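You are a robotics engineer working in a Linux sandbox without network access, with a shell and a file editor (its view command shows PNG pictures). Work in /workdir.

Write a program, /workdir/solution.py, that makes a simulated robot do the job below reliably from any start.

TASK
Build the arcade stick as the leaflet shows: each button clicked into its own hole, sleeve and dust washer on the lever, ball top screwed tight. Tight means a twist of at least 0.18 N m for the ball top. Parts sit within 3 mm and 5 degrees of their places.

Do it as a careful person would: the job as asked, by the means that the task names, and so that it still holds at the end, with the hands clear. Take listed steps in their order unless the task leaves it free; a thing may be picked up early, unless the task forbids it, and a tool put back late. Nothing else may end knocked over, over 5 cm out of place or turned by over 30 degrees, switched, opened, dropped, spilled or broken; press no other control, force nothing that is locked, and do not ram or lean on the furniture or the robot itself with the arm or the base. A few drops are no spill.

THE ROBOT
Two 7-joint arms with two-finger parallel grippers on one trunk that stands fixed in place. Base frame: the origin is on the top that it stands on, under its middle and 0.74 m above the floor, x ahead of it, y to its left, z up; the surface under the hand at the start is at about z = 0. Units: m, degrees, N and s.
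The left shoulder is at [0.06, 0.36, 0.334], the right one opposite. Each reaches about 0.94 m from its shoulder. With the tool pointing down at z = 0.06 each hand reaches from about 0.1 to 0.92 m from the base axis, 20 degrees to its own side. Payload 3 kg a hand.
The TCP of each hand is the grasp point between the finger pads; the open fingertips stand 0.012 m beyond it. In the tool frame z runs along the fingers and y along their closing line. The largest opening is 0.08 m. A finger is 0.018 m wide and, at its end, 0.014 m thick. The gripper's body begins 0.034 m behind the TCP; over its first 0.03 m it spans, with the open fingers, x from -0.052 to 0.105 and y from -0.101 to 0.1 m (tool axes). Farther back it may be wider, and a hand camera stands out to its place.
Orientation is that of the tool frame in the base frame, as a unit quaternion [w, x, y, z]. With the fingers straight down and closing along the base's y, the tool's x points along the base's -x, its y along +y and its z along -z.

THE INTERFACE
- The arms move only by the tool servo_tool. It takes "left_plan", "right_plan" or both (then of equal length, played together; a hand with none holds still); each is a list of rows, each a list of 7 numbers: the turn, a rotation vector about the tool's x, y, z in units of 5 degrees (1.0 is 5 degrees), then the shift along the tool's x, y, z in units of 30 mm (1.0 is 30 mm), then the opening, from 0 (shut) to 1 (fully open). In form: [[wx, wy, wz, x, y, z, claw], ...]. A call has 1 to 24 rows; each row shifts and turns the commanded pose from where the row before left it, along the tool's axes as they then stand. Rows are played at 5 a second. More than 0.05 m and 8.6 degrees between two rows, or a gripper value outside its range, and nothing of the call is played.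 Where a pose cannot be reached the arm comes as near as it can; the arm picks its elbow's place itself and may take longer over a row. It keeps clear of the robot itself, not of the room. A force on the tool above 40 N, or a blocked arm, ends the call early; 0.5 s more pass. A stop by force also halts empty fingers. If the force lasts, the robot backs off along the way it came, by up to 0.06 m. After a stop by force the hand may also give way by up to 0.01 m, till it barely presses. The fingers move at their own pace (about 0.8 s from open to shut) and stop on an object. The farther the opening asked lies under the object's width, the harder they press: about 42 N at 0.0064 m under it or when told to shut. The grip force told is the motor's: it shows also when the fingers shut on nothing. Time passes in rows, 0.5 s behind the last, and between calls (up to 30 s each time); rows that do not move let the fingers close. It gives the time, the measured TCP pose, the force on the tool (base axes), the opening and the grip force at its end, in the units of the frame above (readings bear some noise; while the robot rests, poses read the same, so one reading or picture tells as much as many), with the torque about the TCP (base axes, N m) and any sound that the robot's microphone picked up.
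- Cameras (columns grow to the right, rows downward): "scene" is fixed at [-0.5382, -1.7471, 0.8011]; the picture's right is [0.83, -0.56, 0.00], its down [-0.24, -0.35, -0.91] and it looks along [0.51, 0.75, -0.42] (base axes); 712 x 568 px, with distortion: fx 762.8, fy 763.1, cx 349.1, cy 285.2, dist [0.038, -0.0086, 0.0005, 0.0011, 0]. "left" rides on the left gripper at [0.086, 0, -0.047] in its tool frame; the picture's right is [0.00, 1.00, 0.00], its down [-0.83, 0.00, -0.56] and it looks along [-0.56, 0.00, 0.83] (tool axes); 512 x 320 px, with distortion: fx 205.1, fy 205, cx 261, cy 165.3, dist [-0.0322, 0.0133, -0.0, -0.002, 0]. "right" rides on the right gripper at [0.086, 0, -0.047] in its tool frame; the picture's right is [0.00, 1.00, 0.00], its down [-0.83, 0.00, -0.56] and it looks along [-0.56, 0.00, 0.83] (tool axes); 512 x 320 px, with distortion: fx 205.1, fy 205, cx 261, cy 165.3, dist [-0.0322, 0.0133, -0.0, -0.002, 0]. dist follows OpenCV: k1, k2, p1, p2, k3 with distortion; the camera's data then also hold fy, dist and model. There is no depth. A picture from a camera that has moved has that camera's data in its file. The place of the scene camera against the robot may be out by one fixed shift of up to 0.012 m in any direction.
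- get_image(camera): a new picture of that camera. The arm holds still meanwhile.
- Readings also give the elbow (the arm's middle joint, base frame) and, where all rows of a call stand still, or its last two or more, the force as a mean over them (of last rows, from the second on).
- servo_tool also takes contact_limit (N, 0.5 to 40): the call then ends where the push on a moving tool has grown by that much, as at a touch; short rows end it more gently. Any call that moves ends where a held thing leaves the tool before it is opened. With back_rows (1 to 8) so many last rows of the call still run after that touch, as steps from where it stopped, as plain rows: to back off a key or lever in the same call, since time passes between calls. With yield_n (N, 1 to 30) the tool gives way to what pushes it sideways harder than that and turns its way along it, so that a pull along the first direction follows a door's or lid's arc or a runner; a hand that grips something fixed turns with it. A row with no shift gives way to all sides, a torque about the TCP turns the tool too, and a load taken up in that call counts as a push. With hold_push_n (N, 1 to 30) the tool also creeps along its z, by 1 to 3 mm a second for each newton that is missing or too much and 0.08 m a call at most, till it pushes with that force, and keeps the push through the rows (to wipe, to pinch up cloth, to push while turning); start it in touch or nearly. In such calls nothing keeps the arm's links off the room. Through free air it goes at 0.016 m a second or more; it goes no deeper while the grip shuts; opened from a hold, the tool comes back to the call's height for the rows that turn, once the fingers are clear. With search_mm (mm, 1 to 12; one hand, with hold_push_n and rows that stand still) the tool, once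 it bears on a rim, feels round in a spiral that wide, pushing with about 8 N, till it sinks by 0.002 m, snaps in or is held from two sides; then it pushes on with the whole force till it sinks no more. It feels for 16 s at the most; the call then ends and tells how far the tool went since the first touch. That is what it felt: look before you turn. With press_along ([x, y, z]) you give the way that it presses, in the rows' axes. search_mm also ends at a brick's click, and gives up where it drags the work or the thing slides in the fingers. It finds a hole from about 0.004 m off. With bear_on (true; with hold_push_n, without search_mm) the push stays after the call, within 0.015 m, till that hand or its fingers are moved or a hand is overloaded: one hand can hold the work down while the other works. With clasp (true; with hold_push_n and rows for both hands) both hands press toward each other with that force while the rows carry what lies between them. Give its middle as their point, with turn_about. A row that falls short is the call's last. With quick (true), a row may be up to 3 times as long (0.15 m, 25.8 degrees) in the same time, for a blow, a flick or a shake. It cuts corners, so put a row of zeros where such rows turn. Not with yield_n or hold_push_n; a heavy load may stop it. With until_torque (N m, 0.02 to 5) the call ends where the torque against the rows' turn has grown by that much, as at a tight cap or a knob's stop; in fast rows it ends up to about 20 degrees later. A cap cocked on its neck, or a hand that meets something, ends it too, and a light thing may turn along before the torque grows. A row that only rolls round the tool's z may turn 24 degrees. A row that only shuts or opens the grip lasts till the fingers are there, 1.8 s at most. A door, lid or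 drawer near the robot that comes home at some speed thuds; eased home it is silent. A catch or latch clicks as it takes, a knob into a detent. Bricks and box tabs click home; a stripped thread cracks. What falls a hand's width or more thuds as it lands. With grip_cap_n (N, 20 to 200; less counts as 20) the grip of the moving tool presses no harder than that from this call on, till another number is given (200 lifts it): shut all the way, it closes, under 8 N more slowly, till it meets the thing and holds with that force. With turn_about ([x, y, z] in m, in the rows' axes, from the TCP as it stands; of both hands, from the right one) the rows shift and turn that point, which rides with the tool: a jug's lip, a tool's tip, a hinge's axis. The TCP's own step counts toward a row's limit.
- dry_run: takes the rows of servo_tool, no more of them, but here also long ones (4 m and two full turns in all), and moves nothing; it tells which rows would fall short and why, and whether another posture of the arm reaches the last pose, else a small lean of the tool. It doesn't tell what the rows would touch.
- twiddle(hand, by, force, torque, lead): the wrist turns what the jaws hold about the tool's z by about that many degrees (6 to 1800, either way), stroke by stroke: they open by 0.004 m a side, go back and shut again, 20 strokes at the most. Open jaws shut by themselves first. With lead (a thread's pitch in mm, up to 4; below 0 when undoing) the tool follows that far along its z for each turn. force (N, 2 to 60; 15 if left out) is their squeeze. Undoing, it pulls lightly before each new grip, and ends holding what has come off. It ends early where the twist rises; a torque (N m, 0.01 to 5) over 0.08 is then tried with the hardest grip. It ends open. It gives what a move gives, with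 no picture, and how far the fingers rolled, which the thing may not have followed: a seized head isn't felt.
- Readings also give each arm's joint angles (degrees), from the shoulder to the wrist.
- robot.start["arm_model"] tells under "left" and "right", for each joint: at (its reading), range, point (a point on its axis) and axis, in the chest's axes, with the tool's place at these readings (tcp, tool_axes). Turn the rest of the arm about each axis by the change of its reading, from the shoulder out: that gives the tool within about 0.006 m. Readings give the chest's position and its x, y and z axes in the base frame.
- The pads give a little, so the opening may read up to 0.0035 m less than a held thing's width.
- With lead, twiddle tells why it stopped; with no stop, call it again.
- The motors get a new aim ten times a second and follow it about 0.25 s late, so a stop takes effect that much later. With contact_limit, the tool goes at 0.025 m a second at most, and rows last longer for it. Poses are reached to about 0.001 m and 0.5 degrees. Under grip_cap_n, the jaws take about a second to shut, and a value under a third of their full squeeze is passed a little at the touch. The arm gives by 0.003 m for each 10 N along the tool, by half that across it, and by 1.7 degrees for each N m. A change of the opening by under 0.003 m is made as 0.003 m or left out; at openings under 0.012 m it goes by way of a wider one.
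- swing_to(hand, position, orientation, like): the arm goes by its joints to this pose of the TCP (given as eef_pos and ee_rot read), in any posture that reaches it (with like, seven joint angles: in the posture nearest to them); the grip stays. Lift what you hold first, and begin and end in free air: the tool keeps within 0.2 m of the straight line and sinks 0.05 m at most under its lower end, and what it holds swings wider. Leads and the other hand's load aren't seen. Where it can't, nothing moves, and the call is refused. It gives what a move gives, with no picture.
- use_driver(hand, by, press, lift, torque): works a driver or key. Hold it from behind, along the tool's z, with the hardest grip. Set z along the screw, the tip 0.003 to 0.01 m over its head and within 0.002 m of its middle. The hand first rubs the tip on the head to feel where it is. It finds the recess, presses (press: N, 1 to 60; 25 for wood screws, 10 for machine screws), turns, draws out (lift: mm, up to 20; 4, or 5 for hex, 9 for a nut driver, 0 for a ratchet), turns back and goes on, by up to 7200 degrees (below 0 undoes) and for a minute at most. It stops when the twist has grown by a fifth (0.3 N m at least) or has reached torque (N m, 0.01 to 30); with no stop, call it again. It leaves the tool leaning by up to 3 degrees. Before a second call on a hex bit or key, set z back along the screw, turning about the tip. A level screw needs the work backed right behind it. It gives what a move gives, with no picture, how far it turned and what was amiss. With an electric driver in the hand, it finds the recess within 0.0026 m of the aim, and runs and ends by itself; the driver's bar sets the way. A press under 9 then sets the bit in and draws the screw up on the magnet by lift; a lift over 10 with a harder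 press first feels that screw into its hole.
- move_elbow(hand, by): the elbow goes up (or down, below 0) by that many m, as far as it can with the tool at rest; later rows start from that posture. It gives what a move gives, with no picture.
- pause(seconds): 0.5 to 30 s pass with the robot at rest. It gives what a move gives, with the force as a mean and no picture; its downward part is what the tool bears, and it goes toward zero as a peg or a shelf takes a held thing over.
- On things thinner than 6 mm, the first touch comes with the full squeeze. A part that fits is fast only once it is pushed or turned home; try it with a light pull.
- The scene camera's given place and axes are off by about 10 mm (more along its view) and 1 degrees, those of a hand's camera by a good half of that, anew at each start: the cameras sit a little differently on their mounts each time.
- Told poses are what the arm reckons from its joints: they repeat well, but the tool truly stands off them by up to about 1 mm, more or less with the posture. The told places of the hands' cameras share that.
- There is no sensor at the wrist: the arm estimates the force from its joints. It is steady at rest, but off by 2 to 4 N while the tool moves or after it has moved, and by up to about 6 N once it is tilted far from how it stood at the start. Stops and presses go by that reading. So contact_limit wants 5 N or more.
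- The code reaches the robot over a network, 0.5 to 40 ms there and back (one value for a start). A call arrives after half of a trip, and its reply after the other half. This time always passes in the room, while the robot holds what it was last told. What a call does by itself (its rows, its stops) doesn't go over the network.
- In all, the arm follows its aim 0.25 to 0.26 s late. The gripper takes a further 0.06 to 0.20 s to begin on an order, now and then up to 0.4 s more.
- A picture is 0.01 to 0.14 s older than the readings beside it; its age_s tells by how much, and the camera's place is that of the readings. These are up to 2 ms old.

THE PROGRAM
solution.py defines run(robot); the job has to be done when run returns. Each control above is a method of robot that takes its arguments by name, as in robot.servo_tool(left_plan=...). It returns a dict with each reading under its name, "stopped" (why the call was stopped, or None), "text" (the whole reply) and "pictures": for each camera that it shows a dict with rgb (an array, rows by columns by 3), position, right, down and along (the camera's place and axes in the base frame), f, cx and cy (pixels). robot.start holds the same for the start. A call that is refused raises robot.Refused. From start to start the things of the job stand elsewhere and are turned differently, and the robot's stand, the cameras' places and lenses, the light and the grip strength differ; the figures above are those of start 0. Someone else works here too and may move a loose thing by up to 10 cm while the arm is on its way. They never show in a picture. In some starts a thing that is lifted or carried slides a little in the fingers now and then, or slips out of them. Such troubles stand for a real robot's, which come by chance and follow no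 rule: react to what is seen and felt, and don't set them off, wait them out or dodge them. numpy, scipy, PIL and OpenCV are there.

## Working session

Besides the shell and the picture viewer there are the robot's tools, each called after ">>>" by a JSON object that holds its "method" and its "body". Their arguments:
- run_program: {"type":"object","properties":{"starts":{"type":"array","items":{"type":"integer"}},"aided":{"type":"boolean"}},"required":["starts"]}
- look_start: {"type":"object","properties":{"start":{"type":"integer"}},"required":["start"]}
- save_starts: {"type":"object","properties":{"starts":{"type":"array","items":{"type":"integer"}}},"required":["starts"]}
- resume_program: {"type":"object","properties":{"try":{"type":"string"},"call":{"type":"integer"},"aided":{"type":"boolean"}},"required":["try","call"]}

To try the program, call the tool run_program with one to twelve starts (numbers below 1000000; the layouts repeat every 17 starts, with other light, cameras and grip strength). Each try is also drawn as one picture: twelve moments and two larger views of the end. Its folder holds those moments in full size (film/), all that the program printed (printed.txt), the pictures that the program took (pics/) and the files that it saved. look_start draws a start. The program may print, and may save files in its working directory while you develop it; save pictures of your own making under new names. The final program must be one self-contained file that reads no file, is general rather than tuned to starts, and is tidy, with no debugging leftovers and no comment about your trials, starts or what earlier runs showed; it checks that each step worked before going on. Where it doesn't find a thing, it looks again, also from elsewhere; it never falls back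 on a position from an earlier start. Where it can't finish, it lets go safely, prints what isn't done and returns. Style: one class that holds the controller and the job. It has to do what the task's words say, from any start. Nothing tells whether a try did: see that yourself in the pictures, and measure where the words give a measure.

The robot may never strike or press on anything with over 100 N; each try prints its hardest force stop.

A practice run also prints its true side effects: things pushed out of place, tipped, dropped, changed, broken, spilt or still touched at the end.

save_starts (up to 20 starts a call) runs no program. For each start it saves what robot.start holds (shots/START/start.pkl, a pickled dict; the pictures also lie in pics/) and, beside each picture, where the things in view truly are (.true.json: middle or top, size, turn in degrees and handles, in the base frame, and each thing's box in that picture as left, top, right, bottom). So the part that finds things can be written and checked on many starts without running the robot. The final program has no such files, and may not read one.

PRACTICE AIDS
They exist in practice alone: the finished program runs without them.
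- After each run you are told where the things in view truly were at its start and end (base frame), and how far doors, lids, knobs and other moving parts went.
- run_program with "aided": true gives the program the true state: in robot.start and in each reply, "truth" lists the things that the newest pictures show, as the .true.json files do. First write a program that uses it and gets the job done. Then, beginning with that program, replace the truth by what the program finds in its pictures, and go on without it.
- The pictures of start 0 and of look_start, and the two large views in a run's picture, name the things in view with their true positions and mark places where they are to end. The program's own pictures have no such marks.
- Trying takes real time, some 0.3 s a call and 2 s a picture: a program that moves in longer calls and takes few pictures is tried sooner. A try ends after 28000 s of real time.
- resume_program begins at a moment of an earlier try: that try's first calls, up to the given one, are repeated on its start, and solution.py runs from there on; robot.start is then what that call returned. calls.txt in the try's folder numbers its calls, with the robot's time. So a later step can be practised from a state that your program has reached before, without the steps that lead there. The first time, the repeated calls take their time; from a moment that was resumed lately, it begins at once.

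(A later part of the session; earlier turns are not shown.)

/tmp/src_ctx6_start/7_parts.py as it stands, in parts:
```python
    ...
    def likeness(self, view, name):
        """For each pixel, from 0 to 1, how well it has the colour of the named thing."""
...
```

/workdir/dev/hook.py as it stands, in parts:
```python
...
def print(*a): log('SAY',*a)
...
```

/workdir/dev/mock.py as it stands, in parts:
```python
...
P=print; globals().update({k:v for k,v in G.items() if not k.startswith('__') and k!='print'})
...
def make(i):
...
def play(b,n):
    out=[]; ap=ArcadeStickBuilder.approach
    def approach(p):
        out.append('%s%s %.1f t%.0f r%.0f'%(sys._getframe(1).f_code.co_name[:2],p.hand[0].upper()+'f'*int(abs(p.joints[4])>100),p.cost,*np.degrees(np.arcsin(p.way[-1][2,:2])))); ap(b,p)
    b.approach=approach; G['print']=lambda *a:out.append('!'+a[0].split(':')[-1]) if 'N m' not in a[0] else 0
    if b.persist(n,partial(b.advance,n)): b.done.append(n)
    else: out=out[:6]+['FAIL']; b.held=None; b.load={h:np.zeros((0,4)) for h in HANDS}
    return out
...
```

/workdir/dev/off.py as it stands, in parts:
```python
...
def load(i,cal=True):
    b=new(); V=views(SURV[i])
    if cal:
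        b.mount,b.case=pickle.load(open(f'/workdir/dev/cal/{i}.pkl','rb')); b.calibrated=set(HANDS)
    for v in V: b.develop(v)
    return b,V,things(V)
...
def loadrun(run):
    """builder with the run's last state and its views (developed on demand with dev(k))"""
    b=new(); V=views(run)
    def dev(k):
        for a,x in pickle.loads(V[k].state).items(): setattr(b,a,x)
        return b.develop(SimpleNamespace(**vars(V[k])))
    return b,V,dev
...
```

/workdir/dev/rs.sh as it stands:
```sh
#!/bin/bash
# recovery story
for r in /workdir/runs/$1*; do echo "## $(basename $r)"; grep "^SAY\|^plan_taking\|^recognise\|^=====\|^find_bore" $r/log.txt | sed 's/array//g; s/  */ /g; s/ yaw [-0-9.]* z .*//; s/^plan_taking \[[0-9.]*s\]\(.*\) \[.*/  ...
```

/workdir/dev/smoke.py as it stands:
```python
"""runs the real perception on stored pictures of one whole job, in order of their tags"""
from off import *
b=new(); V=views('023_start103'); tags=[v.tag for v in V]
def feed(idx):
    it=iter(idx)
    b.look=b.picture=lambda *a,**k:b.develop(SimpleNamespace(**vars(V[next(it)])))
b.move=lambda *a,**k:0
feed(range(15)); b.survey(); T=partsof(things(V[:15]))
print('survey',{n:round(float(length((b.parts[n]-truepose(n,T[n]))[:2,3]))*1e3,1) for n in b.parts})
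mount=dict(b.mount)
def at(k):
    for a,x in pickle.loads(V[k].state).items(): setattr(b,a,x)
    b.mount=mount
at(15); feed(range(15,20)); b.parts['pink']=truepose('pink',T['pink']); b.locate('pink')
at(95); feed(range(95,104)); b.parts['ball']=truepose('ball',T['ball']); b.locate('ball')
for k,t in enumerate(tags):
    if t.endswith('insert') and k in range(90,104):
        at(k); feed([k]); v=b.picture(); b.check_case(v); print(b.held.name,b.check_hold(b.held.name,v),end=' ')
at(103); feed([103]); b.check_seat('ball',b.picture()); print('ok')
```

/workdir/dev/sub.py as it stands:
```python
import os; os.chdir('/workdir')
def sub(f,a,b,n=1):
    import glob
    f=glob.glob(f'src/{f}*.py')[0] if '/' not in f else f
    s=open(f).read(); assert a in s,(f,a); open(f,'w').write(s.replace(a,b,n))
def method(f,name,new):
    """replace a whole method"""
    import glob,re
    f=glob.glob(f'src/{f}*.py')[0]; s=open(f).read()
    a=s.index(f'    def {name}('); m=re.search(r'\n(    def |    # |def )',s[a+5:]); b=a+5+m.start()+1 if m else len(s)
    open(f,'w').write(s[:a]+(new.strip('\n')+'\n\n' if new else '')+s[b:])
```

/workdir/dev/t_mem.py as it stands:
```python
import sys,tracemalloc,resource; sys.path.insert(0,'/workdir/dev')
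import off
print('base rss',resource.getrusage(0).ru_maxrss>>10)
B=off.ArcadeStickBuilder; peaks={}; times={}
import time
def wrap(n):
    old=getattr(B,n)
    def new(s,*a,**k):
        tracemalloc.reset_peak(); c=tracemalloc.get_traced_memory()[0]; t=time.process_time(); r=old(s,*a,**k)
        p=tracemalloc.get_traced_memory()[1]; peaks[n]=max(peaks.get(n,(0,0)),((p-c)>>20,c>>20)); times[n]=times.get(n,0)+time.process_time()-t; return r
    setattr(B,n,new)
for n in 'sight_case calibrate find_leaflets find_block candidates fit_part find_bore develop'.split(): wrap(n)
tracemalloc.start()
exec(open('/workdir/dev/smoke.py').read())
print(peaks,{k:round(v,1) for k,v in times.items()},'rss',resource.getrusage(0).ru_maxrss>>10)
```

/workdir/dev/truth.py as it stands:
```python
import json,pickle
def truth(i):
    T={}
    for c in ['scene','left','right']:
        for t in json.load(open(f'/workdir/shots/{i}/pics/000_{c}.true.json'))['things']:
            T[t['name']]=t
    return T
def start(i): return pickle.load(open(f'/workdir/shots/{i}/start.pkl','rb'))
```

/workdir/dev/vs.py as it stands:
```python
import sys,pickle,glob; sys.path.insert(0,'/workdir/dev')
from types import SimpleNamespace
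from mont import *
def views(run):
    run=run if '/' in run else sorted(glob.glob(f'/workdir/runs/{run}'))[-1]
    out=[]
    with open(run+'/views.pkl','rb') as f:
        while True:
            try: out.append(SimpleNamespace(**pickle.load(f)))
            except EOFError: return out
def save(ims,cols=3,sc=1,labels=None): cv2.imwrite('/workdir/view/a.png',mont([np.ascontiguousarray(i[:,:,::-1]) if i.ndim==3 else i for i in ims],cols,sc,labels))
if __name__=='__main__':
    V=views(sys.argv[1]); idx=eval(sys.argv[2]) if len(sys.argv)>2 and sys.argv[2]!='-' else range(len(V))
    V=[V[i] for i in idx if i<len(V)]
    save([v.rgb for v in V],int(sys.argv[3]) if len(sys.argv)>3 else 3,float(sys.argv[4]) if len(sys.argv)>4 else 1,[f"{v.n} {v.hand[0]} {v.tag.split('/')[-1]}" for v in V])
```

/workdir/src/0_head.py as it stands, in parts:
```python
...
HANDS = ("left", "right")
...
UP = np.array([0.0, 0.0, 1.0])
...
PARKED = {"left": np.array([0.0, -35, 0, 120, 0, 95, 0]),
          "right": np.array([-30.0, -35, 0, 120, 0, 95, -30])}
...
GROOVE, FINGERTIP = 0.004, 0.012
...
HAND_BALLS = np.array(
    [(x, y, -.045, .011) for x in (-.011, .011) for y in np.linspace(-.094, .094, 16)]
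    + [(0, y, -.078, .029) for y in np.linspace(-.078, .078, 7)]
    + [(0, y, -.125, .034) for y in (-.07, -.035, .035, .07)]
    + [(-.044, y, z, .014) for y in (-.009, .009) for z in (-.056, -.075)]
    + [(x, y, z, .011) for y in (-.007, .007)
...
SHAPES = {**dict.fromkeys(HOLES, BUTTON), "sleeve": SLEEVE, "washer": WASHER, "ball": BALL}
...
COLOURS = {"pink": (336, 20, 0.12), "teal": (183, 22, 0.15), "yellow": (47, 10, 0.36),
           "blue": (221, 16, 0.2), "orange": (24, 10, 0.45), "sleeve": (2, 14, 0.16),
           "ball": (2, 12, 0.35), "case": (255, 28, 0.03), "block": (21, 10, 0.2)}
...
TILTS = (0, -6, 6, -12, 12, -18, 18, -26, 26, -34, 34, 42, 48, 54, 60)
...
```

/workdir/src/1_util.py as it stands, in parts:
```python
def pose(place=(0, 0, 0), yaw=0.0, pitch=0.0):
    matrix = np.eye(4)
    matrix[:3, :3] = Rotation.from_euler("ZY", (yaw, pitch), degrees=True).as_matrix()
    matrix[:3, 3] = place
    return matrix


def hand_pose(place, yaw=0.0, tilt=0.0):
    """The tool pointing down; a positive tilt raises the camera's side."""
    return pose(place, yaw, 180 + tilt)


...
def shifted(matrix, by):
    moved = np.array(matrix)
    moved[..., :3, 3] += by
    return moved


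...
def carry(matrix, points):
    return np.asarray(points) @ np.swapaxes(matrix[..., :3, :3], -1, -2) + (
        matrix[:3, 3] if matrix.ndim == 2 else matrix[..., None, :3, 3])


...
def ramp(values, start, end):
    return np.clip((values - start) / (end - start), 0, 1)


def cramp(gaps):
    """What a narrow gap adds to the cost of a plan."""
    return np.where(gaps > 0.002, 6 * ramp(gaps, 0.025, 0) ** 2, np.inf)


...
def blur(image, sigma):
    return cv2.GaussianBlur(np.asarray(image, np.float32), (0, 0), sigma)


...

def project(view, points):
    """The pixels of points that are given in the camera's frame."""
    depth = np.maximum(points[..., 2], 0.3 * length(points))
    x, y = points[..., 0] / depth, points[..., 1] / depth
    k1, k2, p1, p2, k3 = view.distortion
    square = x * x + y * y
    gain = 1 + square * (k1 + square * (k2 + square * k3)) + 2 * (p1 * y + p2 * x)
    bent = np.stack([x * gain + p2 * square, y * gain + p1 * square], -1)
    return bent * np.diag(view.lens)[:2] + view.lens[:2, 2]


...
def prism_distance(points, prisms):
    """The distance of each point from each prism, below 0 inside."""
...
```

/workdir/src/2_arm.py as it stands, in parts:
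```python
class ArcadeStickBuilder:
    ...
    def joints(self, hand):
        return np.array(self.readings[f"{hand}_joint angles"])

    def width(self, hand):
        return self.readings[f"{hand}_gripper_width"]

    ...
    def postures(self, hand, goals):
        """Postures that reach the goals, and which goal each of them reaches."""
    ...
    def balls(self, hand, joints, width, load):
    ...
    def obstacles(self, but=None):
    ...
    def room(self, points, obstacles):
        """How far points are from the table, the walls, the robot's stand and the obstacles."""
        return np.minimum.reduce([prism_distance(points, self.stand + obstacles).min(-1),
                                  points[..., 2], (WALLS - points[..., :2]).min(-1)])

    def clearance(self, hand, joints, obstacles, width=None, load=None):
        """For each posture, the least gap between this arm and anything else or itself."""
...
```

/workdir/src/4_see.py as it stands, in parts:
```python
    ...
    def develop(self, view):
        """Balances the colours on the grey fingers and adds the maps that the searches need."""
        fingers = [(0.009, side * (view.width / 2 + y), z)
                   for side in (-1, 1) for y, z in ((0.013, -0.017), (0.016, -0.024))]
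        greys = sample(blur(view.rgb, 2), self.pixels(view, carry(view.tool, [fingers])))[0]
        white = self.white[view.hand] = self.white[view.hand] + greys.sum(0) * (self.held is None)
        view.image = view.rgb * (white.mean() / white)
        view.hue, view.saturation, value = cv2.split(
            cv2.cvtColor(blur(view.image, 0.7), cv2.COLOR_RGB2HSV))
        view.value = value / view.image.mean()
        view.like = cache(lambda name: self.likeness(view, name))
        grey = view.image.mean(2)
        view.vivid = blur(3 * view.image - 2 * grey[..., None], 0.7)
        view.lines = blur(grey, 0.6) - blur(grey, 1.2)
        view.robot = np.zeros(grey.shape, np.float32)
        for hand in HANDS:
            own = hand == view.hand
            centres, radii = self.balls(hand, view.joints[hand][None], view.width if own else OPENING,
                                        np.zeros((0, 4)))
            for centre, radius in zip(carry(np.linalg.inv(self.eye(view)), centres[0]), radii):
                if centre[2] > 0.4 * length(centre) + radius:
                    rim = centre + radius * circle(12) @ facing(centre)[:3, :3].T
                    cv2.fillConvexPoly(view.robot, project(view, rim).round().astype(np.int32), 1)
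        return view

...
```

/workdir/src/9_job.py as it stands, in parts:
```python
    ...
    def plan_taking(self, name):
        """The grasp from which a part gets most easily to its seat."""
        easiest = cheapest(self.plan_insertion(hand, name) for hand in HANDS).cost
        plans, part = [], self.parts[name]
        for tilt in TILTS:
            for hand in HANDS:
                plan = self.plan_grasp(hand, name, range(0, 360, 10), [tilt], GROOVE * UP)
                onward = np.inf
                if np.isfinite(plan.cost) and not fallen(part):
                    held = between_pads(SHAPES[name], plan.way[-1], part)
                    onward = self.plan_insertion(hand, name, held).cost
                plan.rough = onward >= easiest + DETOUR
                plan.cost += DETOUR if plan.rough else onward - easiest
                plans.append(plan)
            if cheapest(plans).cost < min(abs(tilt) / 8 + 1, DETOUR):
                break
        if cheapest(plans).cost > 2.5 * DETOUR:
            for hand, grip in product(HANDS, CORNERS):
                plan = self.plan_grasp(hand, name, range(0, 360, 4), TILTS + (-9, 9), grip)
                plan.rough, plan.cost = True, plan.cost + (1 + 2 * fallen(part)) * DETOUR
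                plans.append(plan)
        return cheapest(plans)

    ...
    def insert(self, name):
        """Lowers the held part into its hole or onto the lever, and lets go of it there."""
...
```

```bash
cd /workdir && python3 - <<'EOF'
import sys,re; sys.path.insert(0,'dev')
from sub import *
sub('1_','''def project(view, points):''','''def likeness(hue, saturation, value, name):
    """For each pixel, from 0 to 1, how well it has the colour of the named thing."""
    if name in COLOURS:
        middle, spread, least = COLOURS[name]
        off = ((hue - middle + 180) % 360 - 180) / spread
        return np.clip(1 - off ** 4, 0, 1) * ramp(saturation, least, least + 0.14) * ramp(value, 0.1, 0.2)
    if name in ("wood", "desk"):
        wooden = (np.abs(hue - 36) < 12) & (saturation > 0.14) & (saturation < 0.55)
        return (wooden if name == "wood" else saturation <= 0.14) * ramp(value, 0.6, 0.8)
    grey = ramp(saturation, 0.26, 0.14)
    return grey * (ramp(value, 0.3, 0.6) if name == "white" else ramp(value, 1.3, 0.9))


def project(view, points):''')
sub('4_','''        view.image = view.rgb * (white.mean() / white)
        view.hue, view.saturation, value = cv2.split(
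            cv2.cvtColor(blur(view.image, 0.7), cv2.COLOR_RGB2HSV))
        view.value = value / view.image.mean()
        view.like = cache(lambda name: self.likeness(view, name))
''','''        view.image = view.rgb * np.float32(white.mean() / white)
        hue, saturation, value = cv2.split(cv2.cvtColor(blur(view.image, 0.7), cv2.COLOR_RGB2HSV))
        view.value = value / view.image.mean()
        view.like = cache(partial(likeness, hue, saturation, view.value))
''')
EOF
python3 dev/t_mem.py; grep "^plan_taking" runs/037_start355/log.txt | sed -n 2,4p | cut -c1-120;  grep "^plan_taking" runs/032_start321/log.txt | sed -n 2,3p | cut -c1-120
cat > dev/t_gap.py <<'EOF'
"""least gap to scenery (leaflets, clutter) over all swings/ways of the mock"""
import sys; sys.path.insert(0,'/workdir/dev')
from mock import *
for i in eval(sys.argv[1]):
    b=make(i); R=b.robot; st=R.set; res=[]
    def set_(h,q):
        c,r=b.balls(h,np.linspace(b.joints(h),q,8),b.width(h),b.load[h]); g[0]=min(g[0],(prism_distance(c,b.scenery).min(-1)-r).min()); return st(h,q)
    R.set=set_
    for n in SHAPES:
        g=[1]; o=play(b,n)
        if g[0]<.012 or 'FAIL' in o or any(x[0]=='!' for x in o): P(i,n,'%.1f'%(g[0]*1e3),*o[:4],sep=' | ')
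EOF
python3 dev/t_gap.py 'range(0,17,2)' > /tmp/a.txt & python3 dev/t_gap.py 'range(1,17,2)' > /tmp/b.txt; wait; cat /tmp/a.txt /tmp/b.txt
```

```text
base rss 77
survey {'ball': 0.3, 'washer': 1.0, 'sleeve': 0.9, 'white': 0.5, 'orange': 0.7, 'blue': 1.2, 'yellow': 0.3, 'teal': 1.0, 'pink': 1.0}
washer True ball True ok
{'develop': (9, 115), 'sight_case': (42, 126), 'calibrate': (2, 126), 'find_leaflets': (33, 95), 'find_block': (45, 104), 'candidates': (65, 127), 'fit_part': (2, 68), 'find_bore': (16, 90)} {'develop': 0.6, 'sight_case': 9.9, 'calibrate': 1.0, 'find_leaflets': 0.8, 'find_block': 0.3, 'candidates': 5.7, 'fit_part': 1.8, 'find_bore': 0.1} rss 339
plan_taking [1.0s] right  roll 0 7.5 yaw -230 tilt -18 [ -13.   24.    9.  127.   14.   43. -146.]
plan_taking [0.9s] right  roll 0 7.2 yaw -45 tilt 18 [ -6.  24.   2. 126.  15.  45.  29.]
plan_taking [0.6s] right  roll 0 2.2 yaw -84 tilt -6 [ 15.  10. -17. 154. -11.  16.  93.]
plan_taking [0.9s] right  roll -0 7.2 yaw -44 tilt 18 [ -6.  24.   2. 126.  15.  45.  28.]
plan_taking [0.5s] right  roll -0 2.3 yaw -92 tilt -6 [ 19.  11. -20. 153.  -8.  17.  99.]
4 | white | 10.9 | taR 0.7 t-0 r0 | inR 2.2 t0 r0 | hoR 0.5 t-0 r0
10 | sleeve | 8.1 | taR 6.7 t-18 r0 | inR 3.2 t-18 r-0
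12 | ball | 8.5 | taR 3.1 t-0 r0 | inR 1.3 t0 r0 | hoL 0.9 t-0 r-0
14 | teal | 8.2 | taR 3.4 t-0 r0 | inR 2.1 t0 r0 | hoR 0.5 t-0 r0
7 | yellow | 7.0 | taR 0.9 t-0 r0 | inR 1.9 t-0 r0 | hoR 0.3 t-0 r0
13 | ball | 8.5 | taL 3.7 t-0 r0 | inL 0.8 t-0 r0 | hoL 1.1 t0 r0
15 | teal | 2.1 | taR 7.4 t-12 r-0 | inR 3.6 t-12 r-0 | hoR 0.7 t-0 r0
```

```bash
cd /workdir && cat > /tmp/t.py <<'EOF'
import sys; sys.path.insert(0,'/workdir/dev')
from off import *
b,V,dev=loadrun('037_start355'); dev(21); b.held=None
for h in HANDS: b.readings[h+'_joint angles']=PARKED[h]
p=(.556,-.3624,.0258); b.parts['teal']=pose(p); obs=b.obstacles(but='teal'); out=[]
for h,tilt in product(HANDS,TILTS):
    yaws=np.arange(0,360,5); T=np.array([hand_pose(p,y,tilt)@pose(-GROOVE*UP) for y in yaws]); L=shifted(T,.025*UP); g=np.full(len(T),9.)
    for X in (T,L,L@pose(-.025*UP)):
        q,i=b.postures(h,X); gg=np.full(len(T),-1.)
        if len(i): gg[i]=b.clearance(h,q,obs,.0465,np.zeros((0,4)))
        g=np.minimum(g,gg)
    k=g.argmax(); out.append((g[k],h,tilt,yaws[k]))
out.sort(key=lambda o:-o[0]); print([('%.1f'%(o[0]*1e3),o[1][0],o[2],int(o[3])) for o in out[:14]])
EOF
python3 /tmp/t.py
```

```text
[('6.9', 'r', -26, 150), ('6.0', 'r', 26, 325), ('4.9', 'r', -18, 135), ('4.9', 'r', 18, 315), ('1.7', 'r', -12, 40), ('1.5', 'r', 12, 290), ('1.2', 'r', 6, 290), ('0.2', 'r', -6, 45), ('-2.4', 'r', 34, 315), ('-4.1', 'r', -34, 140), ('-4.6', 'r', 42, 310), ('-5.2', 'r', 0, 45), ('-14.6', 'r', 48, 295), ('-25.3', 'r', 54, 285)]
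```

```bash
cd /workdir && python3 - <<'EOF'
import sys,re; sys.path.insert(0,'dev')
from sub import *
sub('1_','6 * ramp(gaps, 0.025, 0) ** 2, np.inf)','6 * ramp(gaps, 0.025, 0) ** 2 + 10 * ramp(gaps, 0.007, 0) ** 2, np.inf)')
sub('9_','name, range(0, 360, 10), [tilt], GROOVE * UP)','name, range(0, 360, 5), [tilt], GROOVE * UP)')
EOF
sed -i "s/if g\[0\]<.012 or/if g[0]<.012 or any(x[:2]=='se' for x in o) or/" dev/t_gap.py
python3 dev/t_gap.py 'range(0,17,2)' > /tmp/a.txt & python3 dev/t_gap.py 'range(1,17,2)' > /tmp/b.txt; wait; cat /tmp/a.txt /tmp/b.txt; dev/rs.sh 037_start350 | sed -n '/= ball/,$p'; dev/rs.sh 037_start353 | sed -n '/= ball/,$p'; python3 dev/t_set.py 037; grep -B1 "met something" runs/037_start353/log.txt | cut -c1-250
```

```text
0 | blue | 25.6 | taR 12.0 t54 r0 | seR 3.9 t54 r0 | taR 0.1 t-0 r0 | inR 2.3 t0 r-0
4 | white | 10.9 | taR 0.7 t-0 r0 | inR 2.2 t0 r0 | hoR 0.5 t-0 r0
10 | sleeve | 8.1 | taR 6.7 t-18 r0 | inR 3.2 t-18 r-0
10 | ball | 49.3 | taL 6.3 t-26 r0 | seL 4.8 t-26 r-0 | taL 0.2 t-0 r0 | inL 1.1 t-0 r-0
12 | ball | 9.5 | taL 2.8 t-0 r0 | inL 0.7 t-0 r-0 | hoL 1.1 t-0 r-0
14 | teal | 9.5 | taR 3.0 t-0 r-0 | inR 2.1 t0 r0 | hoR 0.5 t-0 r0
16 | orange | 15.7 | taRf 14.3 t-9 r0 | seR 3.7 t-9 r0 | taL 1.3 t-0 r-0 | inL 2.2 t-0 r0
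1 | blue | 30.5 | ! the left camera can't be brought there | taR 6.0 t42 r0 | seR 2.6 t42 r0 | taL 0.6 t-0 r-0
1 | orange | 30.6 | taR 6.7 t48 r0 | seR 2.9 t48 r0 | taL 0.6 t-0 r0 | inL 1.9 t-0 r0
1 | white | 87.4 | taL 6.9 t-26 r-0 | seL 2.9 t-26 r-0 | taL 0.4 t-0 r-0 | inL 1.7 t-0 r-0
3 | sleeve | 24.2 | taRf 12.8 t-6 r0 | seR 2.4 t-6 r-0 | taR 0.4 t-0 r-0 | inR 1.6 t-0 r-0
7 | yellow | 7.8 | taR 0.8 t-0 r-0 | inR 1.9 t-0 r0 | hoR 0.3 t-0 r0
9 | orange | 22.6 | taL 7.0 t-26 r0 | seL 0.6 t-26 r-0 | taL 0.4 t-0 r0 | inL 1.8 t0 r-0
11 | orange | 86.7 | taR 14.7 t60 r0 | seR 5.1 t54 r0 | taR 2.5 t-0 r0 | inR 3.2 t6 r0
11 | ball | 77.3 | taL 4.9 t-18 r0 | seL 3.3 t-18 r0 | taL 0.2 t-0 r0 | inL 1.3 t-0 r-0
13 | ball | 10.3 | taL 3.2 t-0 r-0 | inL 0.8 t-0 r0 | hoL 1.1 t0 r0
15 | teal | 4.4 | taR 7.7 t-26 r-0 | ! the right arm finds no way | taR 7.9 t18 r0 | inR 3.9 t18 r-0
= ball c306 p58
R  0.1393, -0.2438, 0.0165 az 1. m0.93 TRUE [0.138, -0.245, 0.017] tilt 0
find_bore [0.1s] 0.013417764587849877 [0. 0. 1.] 1.0225997640780616e-10 TRUE [0.138, -0.245, 0.017] tilt 0
 P left rough 6.3 yaw -125 tilt -26
R  0.3498, -0.1314, 0.0165 az 1. m0.95 TRUE [0.349, -0.132, 0.017] tilt 0
find_bore [0.1s] 0.009382304540231595 [ 0. -0. 1.] 9.943827914630229e-11 TRUE [0.349, -0.132, 0.017] tilt 0
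 P left 0.1 yaw -195 tilt -0
SAY ball: it has slipped from the fingers
R  0.328 , -0.1145, 0.0165 az 1. m0.92 TRUE [0.328, -0.116, 0.017] tilt 137
R  0.3281, -0.1148, 0.0165 az 1. m0.95 TRUE [0.328, -0.116, 0.017] tilt 137
find_bore [0.1s] 0.41228906107087177 [ 0.5312 -0.3602 -0.7669] 140.07505628007652 TRUE [0.328, -0.116, 0.017] 
 P left rough 41.6 yaw -214 tilt -18
find_bore [0.0s] 0.22511449791647514 [-0.8131 -0.5327 -0.2347] 103.57334332226579 TRUE [0.448, 0.065, 0.506] t
R  0.3323, -0.1189, 0.0165 az 1. m0.98 TRUE [0.332, -0.119, 0.017] tilt 60
find_bore [0.1s] 0.023510700328368404 [0.8701 0.3311 0.3651] 68.58319634006584 TRUE [0.332, -0.119, 0.017] til
 P left rough 19.0 yaw -159 tilt -18
find_bore [0.0s] 0.5060688761872432 [-0.5894 0.7669 -0.254 ] 104.71240318294743 TRUE [0.448, 0.066, 0.506] til
R  0.325 , -0.1127, 0.0165 az 1. m0.96 TRUE [0.324, -0.114, 0.017] tilt 0
find_bore [0.1s] 0.018311725355828815 [0. 0. 1.] 4.4381497184970365e-11 TRUE [0.324, -0.114, 0.017] tilt 0
 P left 0.1 yaw -192 tilt -0
SAY The ball top is tightened with about 0.51 N m.
= withdrawing c556 p99
SAY The arcade stick is built.
= ball c267 p55
R  0.4113, -0.1306, 0.0165 az 1. m0.96 TRUE [0.411, -0.131, 0.017] tilt 0
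find_bore [0.1s] 0.005936628101855763 [-0. 0. 1.] 6.052697072356946e-11 TRUE [0.411, -0.131, 0.017] tilt 0
 P left 3.1 yaw 63 tilt -0
SAY ball: it has slipped from the fingers
R  0.4294, -0.1248, 0.0165 az 1. m0.86 TRUE [0.43, -0.124, 0.018] tilt 62
SAY ball: the left arm was held up: out of reach
R  0.4287, -0.1245, 0.0165 az 1. m0.89 TRUE [0.43, -0.124, 0.018] tilt 62
find_bore [0.1s] 0.0805457959214933 [-0. -0. 1.] 5.801523009035174e-11 TRUE [0.43, -0.124, 0.018] tilt 62
 P left rough 5.2 yaw -149 tilt 18
SAY ball: the fingers met something on their way down
R  0.4288, -0.1242, 0.0165 az 1. m0.89 TRUE [0.43, -0.124, 0.018] tilt 62
find_bore [0.1s] 0.03305954489928688 [0. 0. 1.] 1.2368993269209742e-10 TRUE [0.43, -0.124, 0.018] tilt 62
 P right rough 6.0 yaw -154 tilt 18
SAY ball: the fingers met something on their way down
R  0.4281, -0.1241, 0.0165 az 1. m0.86 TRUE [0.43, -0.124, 0.018] tilt 62
find_bore [0.1s] 0.02646182397943712 [-0. 0. 1.] 7.241718814287538e-11 TRUE [0.43, -0.124, 0.018] tilt 62
 P left rough 6.1 yaw -190 tilt 18
find_bore [0.0s] 0.42235628606631537 [-0.9597 0.2148 0.1812] 79.56280925501736 TRUE [0.449, 0.065, 0.506] tilt
R 0.167 , 0.1084, 0.0165 az 1. m0.93 TRUE [0.167, 0.108, 0.018] tilt 38
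find_bore [0.1s] 0.006133321832785858 [-0.1464 -0.5947 0.7905] 37.76693672087964 TRUE [0.167, 0.108, 0.018] ti
 P right rough 7.8 yaw 76 tilt -18
find_bore [0.0s] 0.502509619250442 [-0.2685 -0.9542 -0.1321] 97.5883623519172 TRUE [0.448, -0.066, 0.505] tilt
R 0.1685, 0.1091, 0.0165 az 1. m0.96 TRUE [0.169, 0.109, 0.017] tilt 0
find_bore [0.1s] 0.008789630533447708 [-0. 0. 1.] 1.7240230270125133e-10 TRUE [0.169, 0.109, 0.017] tilt 0
 P left 3.1 yaw -22 tilt -0
SAY The ball top is tightened with about 0.34 N m.
= withdrawing c544 p104
SAY The arcade stick is built.
037_start344 sc 0.45 tilt 18 lean 20 axis(fw,y) [-0.25 -0.22] z 0.0172 True roll(fw,y) [-3.12 -3.93] tilt 39
037_start344 sc 0.58 tilt 18 lean 1 axis(fw,y) [0.   0.02] z 0.0155 True roll(fw,y) [-0.23 -0.08] tilt 0
037_start350 sc 0.23 tilt 55 lean 69 axis(fw,y) [-0.93  0.  ] z 0.0158 True roll(fw,y) [0.96 7.22] tilt 60
037_start350 sc 0.51 tilt 41 lean 5 axis(fw,y) [0.02 0.07] z 0.0153 True roll(fw,y) [1.04 0.13] tilt 0
037_start353 sc 0.42 tilt 48 lean 38 axis(fw,y) [-0.43 -0.44] z 0.0120 True roll(fw,y) [-0.04  0.  ] tilt 38
037_start353 sc 0.50 tilt 17 lean 3 axis(fw,y) [-0.   -0.05] z 0.0155 True roll(fw,y) [-0.01  0.7 ] tilt 0
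  #326 t=558.0 servo l n14 [ 0.4261 -0.1269  0.0266] w 0.0463 F [-2.   0.4  2. ] T [0.1, -0.08, -0.05] {'contact_limit': 9} {'stopped': "stopped in row 14 (left hand): the force on the tool changed by as much as was asked; the commanded pose now lies
SAY ball: the fingers met something on their way down
--
  #350 t=600.5 servo r n14 [ 0.4244 -0.1252  0.0264] w 0.048 F [-1.1 -0.9  0.3] T [0.01, -0.08, 0.04] {'contact_limit': 9} {'stopped': "stopped in row 14 (right hand): the force on the tool changed by as much as was asked; the commanded pose now lies
SAY ball: the fingers met something on their way down
```

```bash
cd /workdir && cat > dev/t_rake.py <<'EOF'
import sys; sys.path.insert(0,'/workdir/dev')
from off import *
b,V,dev=loadrun(sys.argv[1]); dev(len(V)-1); b.held=None
for h in HANDS: b.readings[h+'_joint angles']=PARKED[h]
obs=b.obstacles(but='ball')
def best(T,w):
    g=(b.room(carry(T,HAND_BALLS[:,:3]),obs)-HAND_BALLS[:,3]).min(1); T=T[np.argsort(-g)[:120]]; o=(-1,)
    for h in HANDS:
        q,i=b.postures(h,T)
        if len(i): gg=b.clearance(h,q,obs,w,np.zeros((0,4))); k=gg.argmax(); o=max(o,(gg[k],h[0],round(np.degrees(np.arcsin(T[i[k]][2,0])))))
    return '%3.0f'%(o[0]*1e3)+''.join(map(str,o[1:]))
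P=[(.06+r*np.cos(a),-.36+r*np.sin(a)) for a,r in [(np.radians(a),r) for a in (-60,0,32,60,90,110) for r in (.1,.112,.124,.136) if abs(a)<80 or r>.11]]+[(.04,0),(.06,0),(.08,0),(.04,-.05),(.06,-.05),(.02,-.05),(-.007,-.068),(-.007,-.085),(-.05,-.07)]
for p in P:
    G=np.array([hand_pose((*p,.0165),y,t)@pose(-np.array(g)) for y in range(0,360,6) for t in TILTS for g in [(.0065,0,.008),(-.0065,0,.008)]])
    R=np.array([hand_pose((*p,.034),y,t)@pose((.009*np.sign(t),0,-FINGERTIP)) for y in range(0,360,6) for t in (-46,-40,-34,-26,-18,-6,48,54,60,66)])
    print(np.round(p,3).tolist(),'r%.3f'%np.hypot(p[0]-.06,p[1]+.36),'grasp',best(G,.048),'rake',best(R,0))
EOF
python3 dev/t_rake.py 032_start310
```

```text
[0.11, -0.447] r0.100 grasp -14r-34 rake -41r66
[0.116, -0.457] r0.112 grasp   2r60 rake   7r66
[0.122, -0.467] r0.124 grasp   8r-26 rake  19r60
[0.128, -0.478] r0.136 grasp  15r-26 rake  24r60
[0.16, -0.36] r0.100 grasp  -6r-34 rake -13r66
[0.172, -0.36] r0.112 grasp   2r60 rake  16r66
[0.184, -0.36] r0.124 grasp   8r-26 rake  17r60
[0.196, -0.36] r0.136 grasp  15r-26 rake  24r60
[0.145, -0.307] r0.100 grasp -12r-34 rake -17r66
[0.155, -0.301] r0.112 grasp  -2r54 rake   7r66
[0.165, -0.294] r0.124 grasp   4r-26 rake  11l-40
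[0.175, -0.288] r0.136 grasp  15l-26 rake  16l-40
[0.11, -0.273] r0.100 grasp -14r-34 rake -41r66
[0.116, -0.263] r0.112 grasp   2l60 rake   7r66
[0.122, -0.253] r0.124 grasp   8r-26 rake  16r60
[0.128, -0.242] r0.136 grasp  15r-26 rake  22r60
[0.06, -0.248] r0.112 grasp  -1r54 rake -16r66
[0.06, -0.236] r0.124 grasp   8r-26 rake  18r60
[0.06, -0.224] r0.136 grasp  15r-26 rake  24r60
[0.022, -0.255] r0.112 grasp -31r-18 rake -45r66
[0.018, -0.243] r0.124 grasp   5r-26 rake -10r60
[0.013, -0.232] r0.136 grasp   9r-26 rake  16r54
[0.04, 0.0] r0.361 grasp -30r48 rake -46r66
[0.06, 0.0] r0.360 grasp  10r54 rake  24r60
[0.08, 0.0] r0.361 grasp  14r-26 rake  32r54
[0.04, -0.05] r0.311 grasp   9r54 rake  21r60
[0.06, -0.05] r0.310 grasp  10l54 rake  32r54
[0.02, -0.05] r0.313 grasp  -2r-34 rake   8r66
[-0.007, -0.068] r0.300 grasp   4r48 rake   2r66
[-0.007, -0.085] r0.283 grasp  12r48 rake  28r48
[-0.05, -0.07] r0.310 grasp  10r54 rake  20r60
```

```bash
cd /workdir && ls src dev && wc -l src/*.py && cat dev/build.sh
```

```text
dev:
ba0.py
base.py
bench.py
build.sh
cal
cal2.pkl
cam.py
data.py
drop.py
e1.py
e10.py
e2.py
e20.py
e21.py
e22.py
e3.py
e30.py
e31.py
e4.py
e5.py
e6.py
e7.py
e8.py
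e9.py
hook.py
kin.py
lay.py
lg.sh
mock.py
mont.py
off.py
ov.sh
pre.sh
probe.pkl
prof.py
reach.py
rid.py
rs.sh
show.py
smoke.py
sph.py
st.py
state.py
sub.py
t_bore.py
t_cal.py
t_case.py
t_cc.py
t_col.py
t_corner.py
t_edge.py
t_fall.py
t_fill.py
t_fit.py
t_gap.py
t_gen.py
t_held.py
t_leaf.py
t_list.py
t_map.py
t_mem.py
t_opt.py
t_opt2.py
t_pad.py
t_pad2.py
t_probe.py
t_probe2.py
t_probe3.py
t_probe4.py
t_rake.py
t_rec.py
t_rig.py
t_room.py
t_set.py
t_tmp.py
t_tw.py
t_wb.py
t_why.py
truth.py
vs.py

src:
0_head.py
1_util.py
2_arm.py
3_move.py
4_see.py
5_case.py
6_room.py
7_parts.py
8_survey.py
9_job.py
  130 src/0_head.py
  164 src/1_util.py
  235 src/2_arm.py
   94 src/3_move.py
  148 src/4_see.py
   69 src/5_case.py
   83 src/6_room.py
   74 src/7_parts.py
  167 src/8_survey.py
  410 src/9_job.py
 1574 total
#!/bin/bash
# usage: build.sh [extra dev files]; none -> clean final program
cd /workdir; cat src/*.py "$@" > solution.py; python3 -m py_compile solution.py && wc -l solution.py
```

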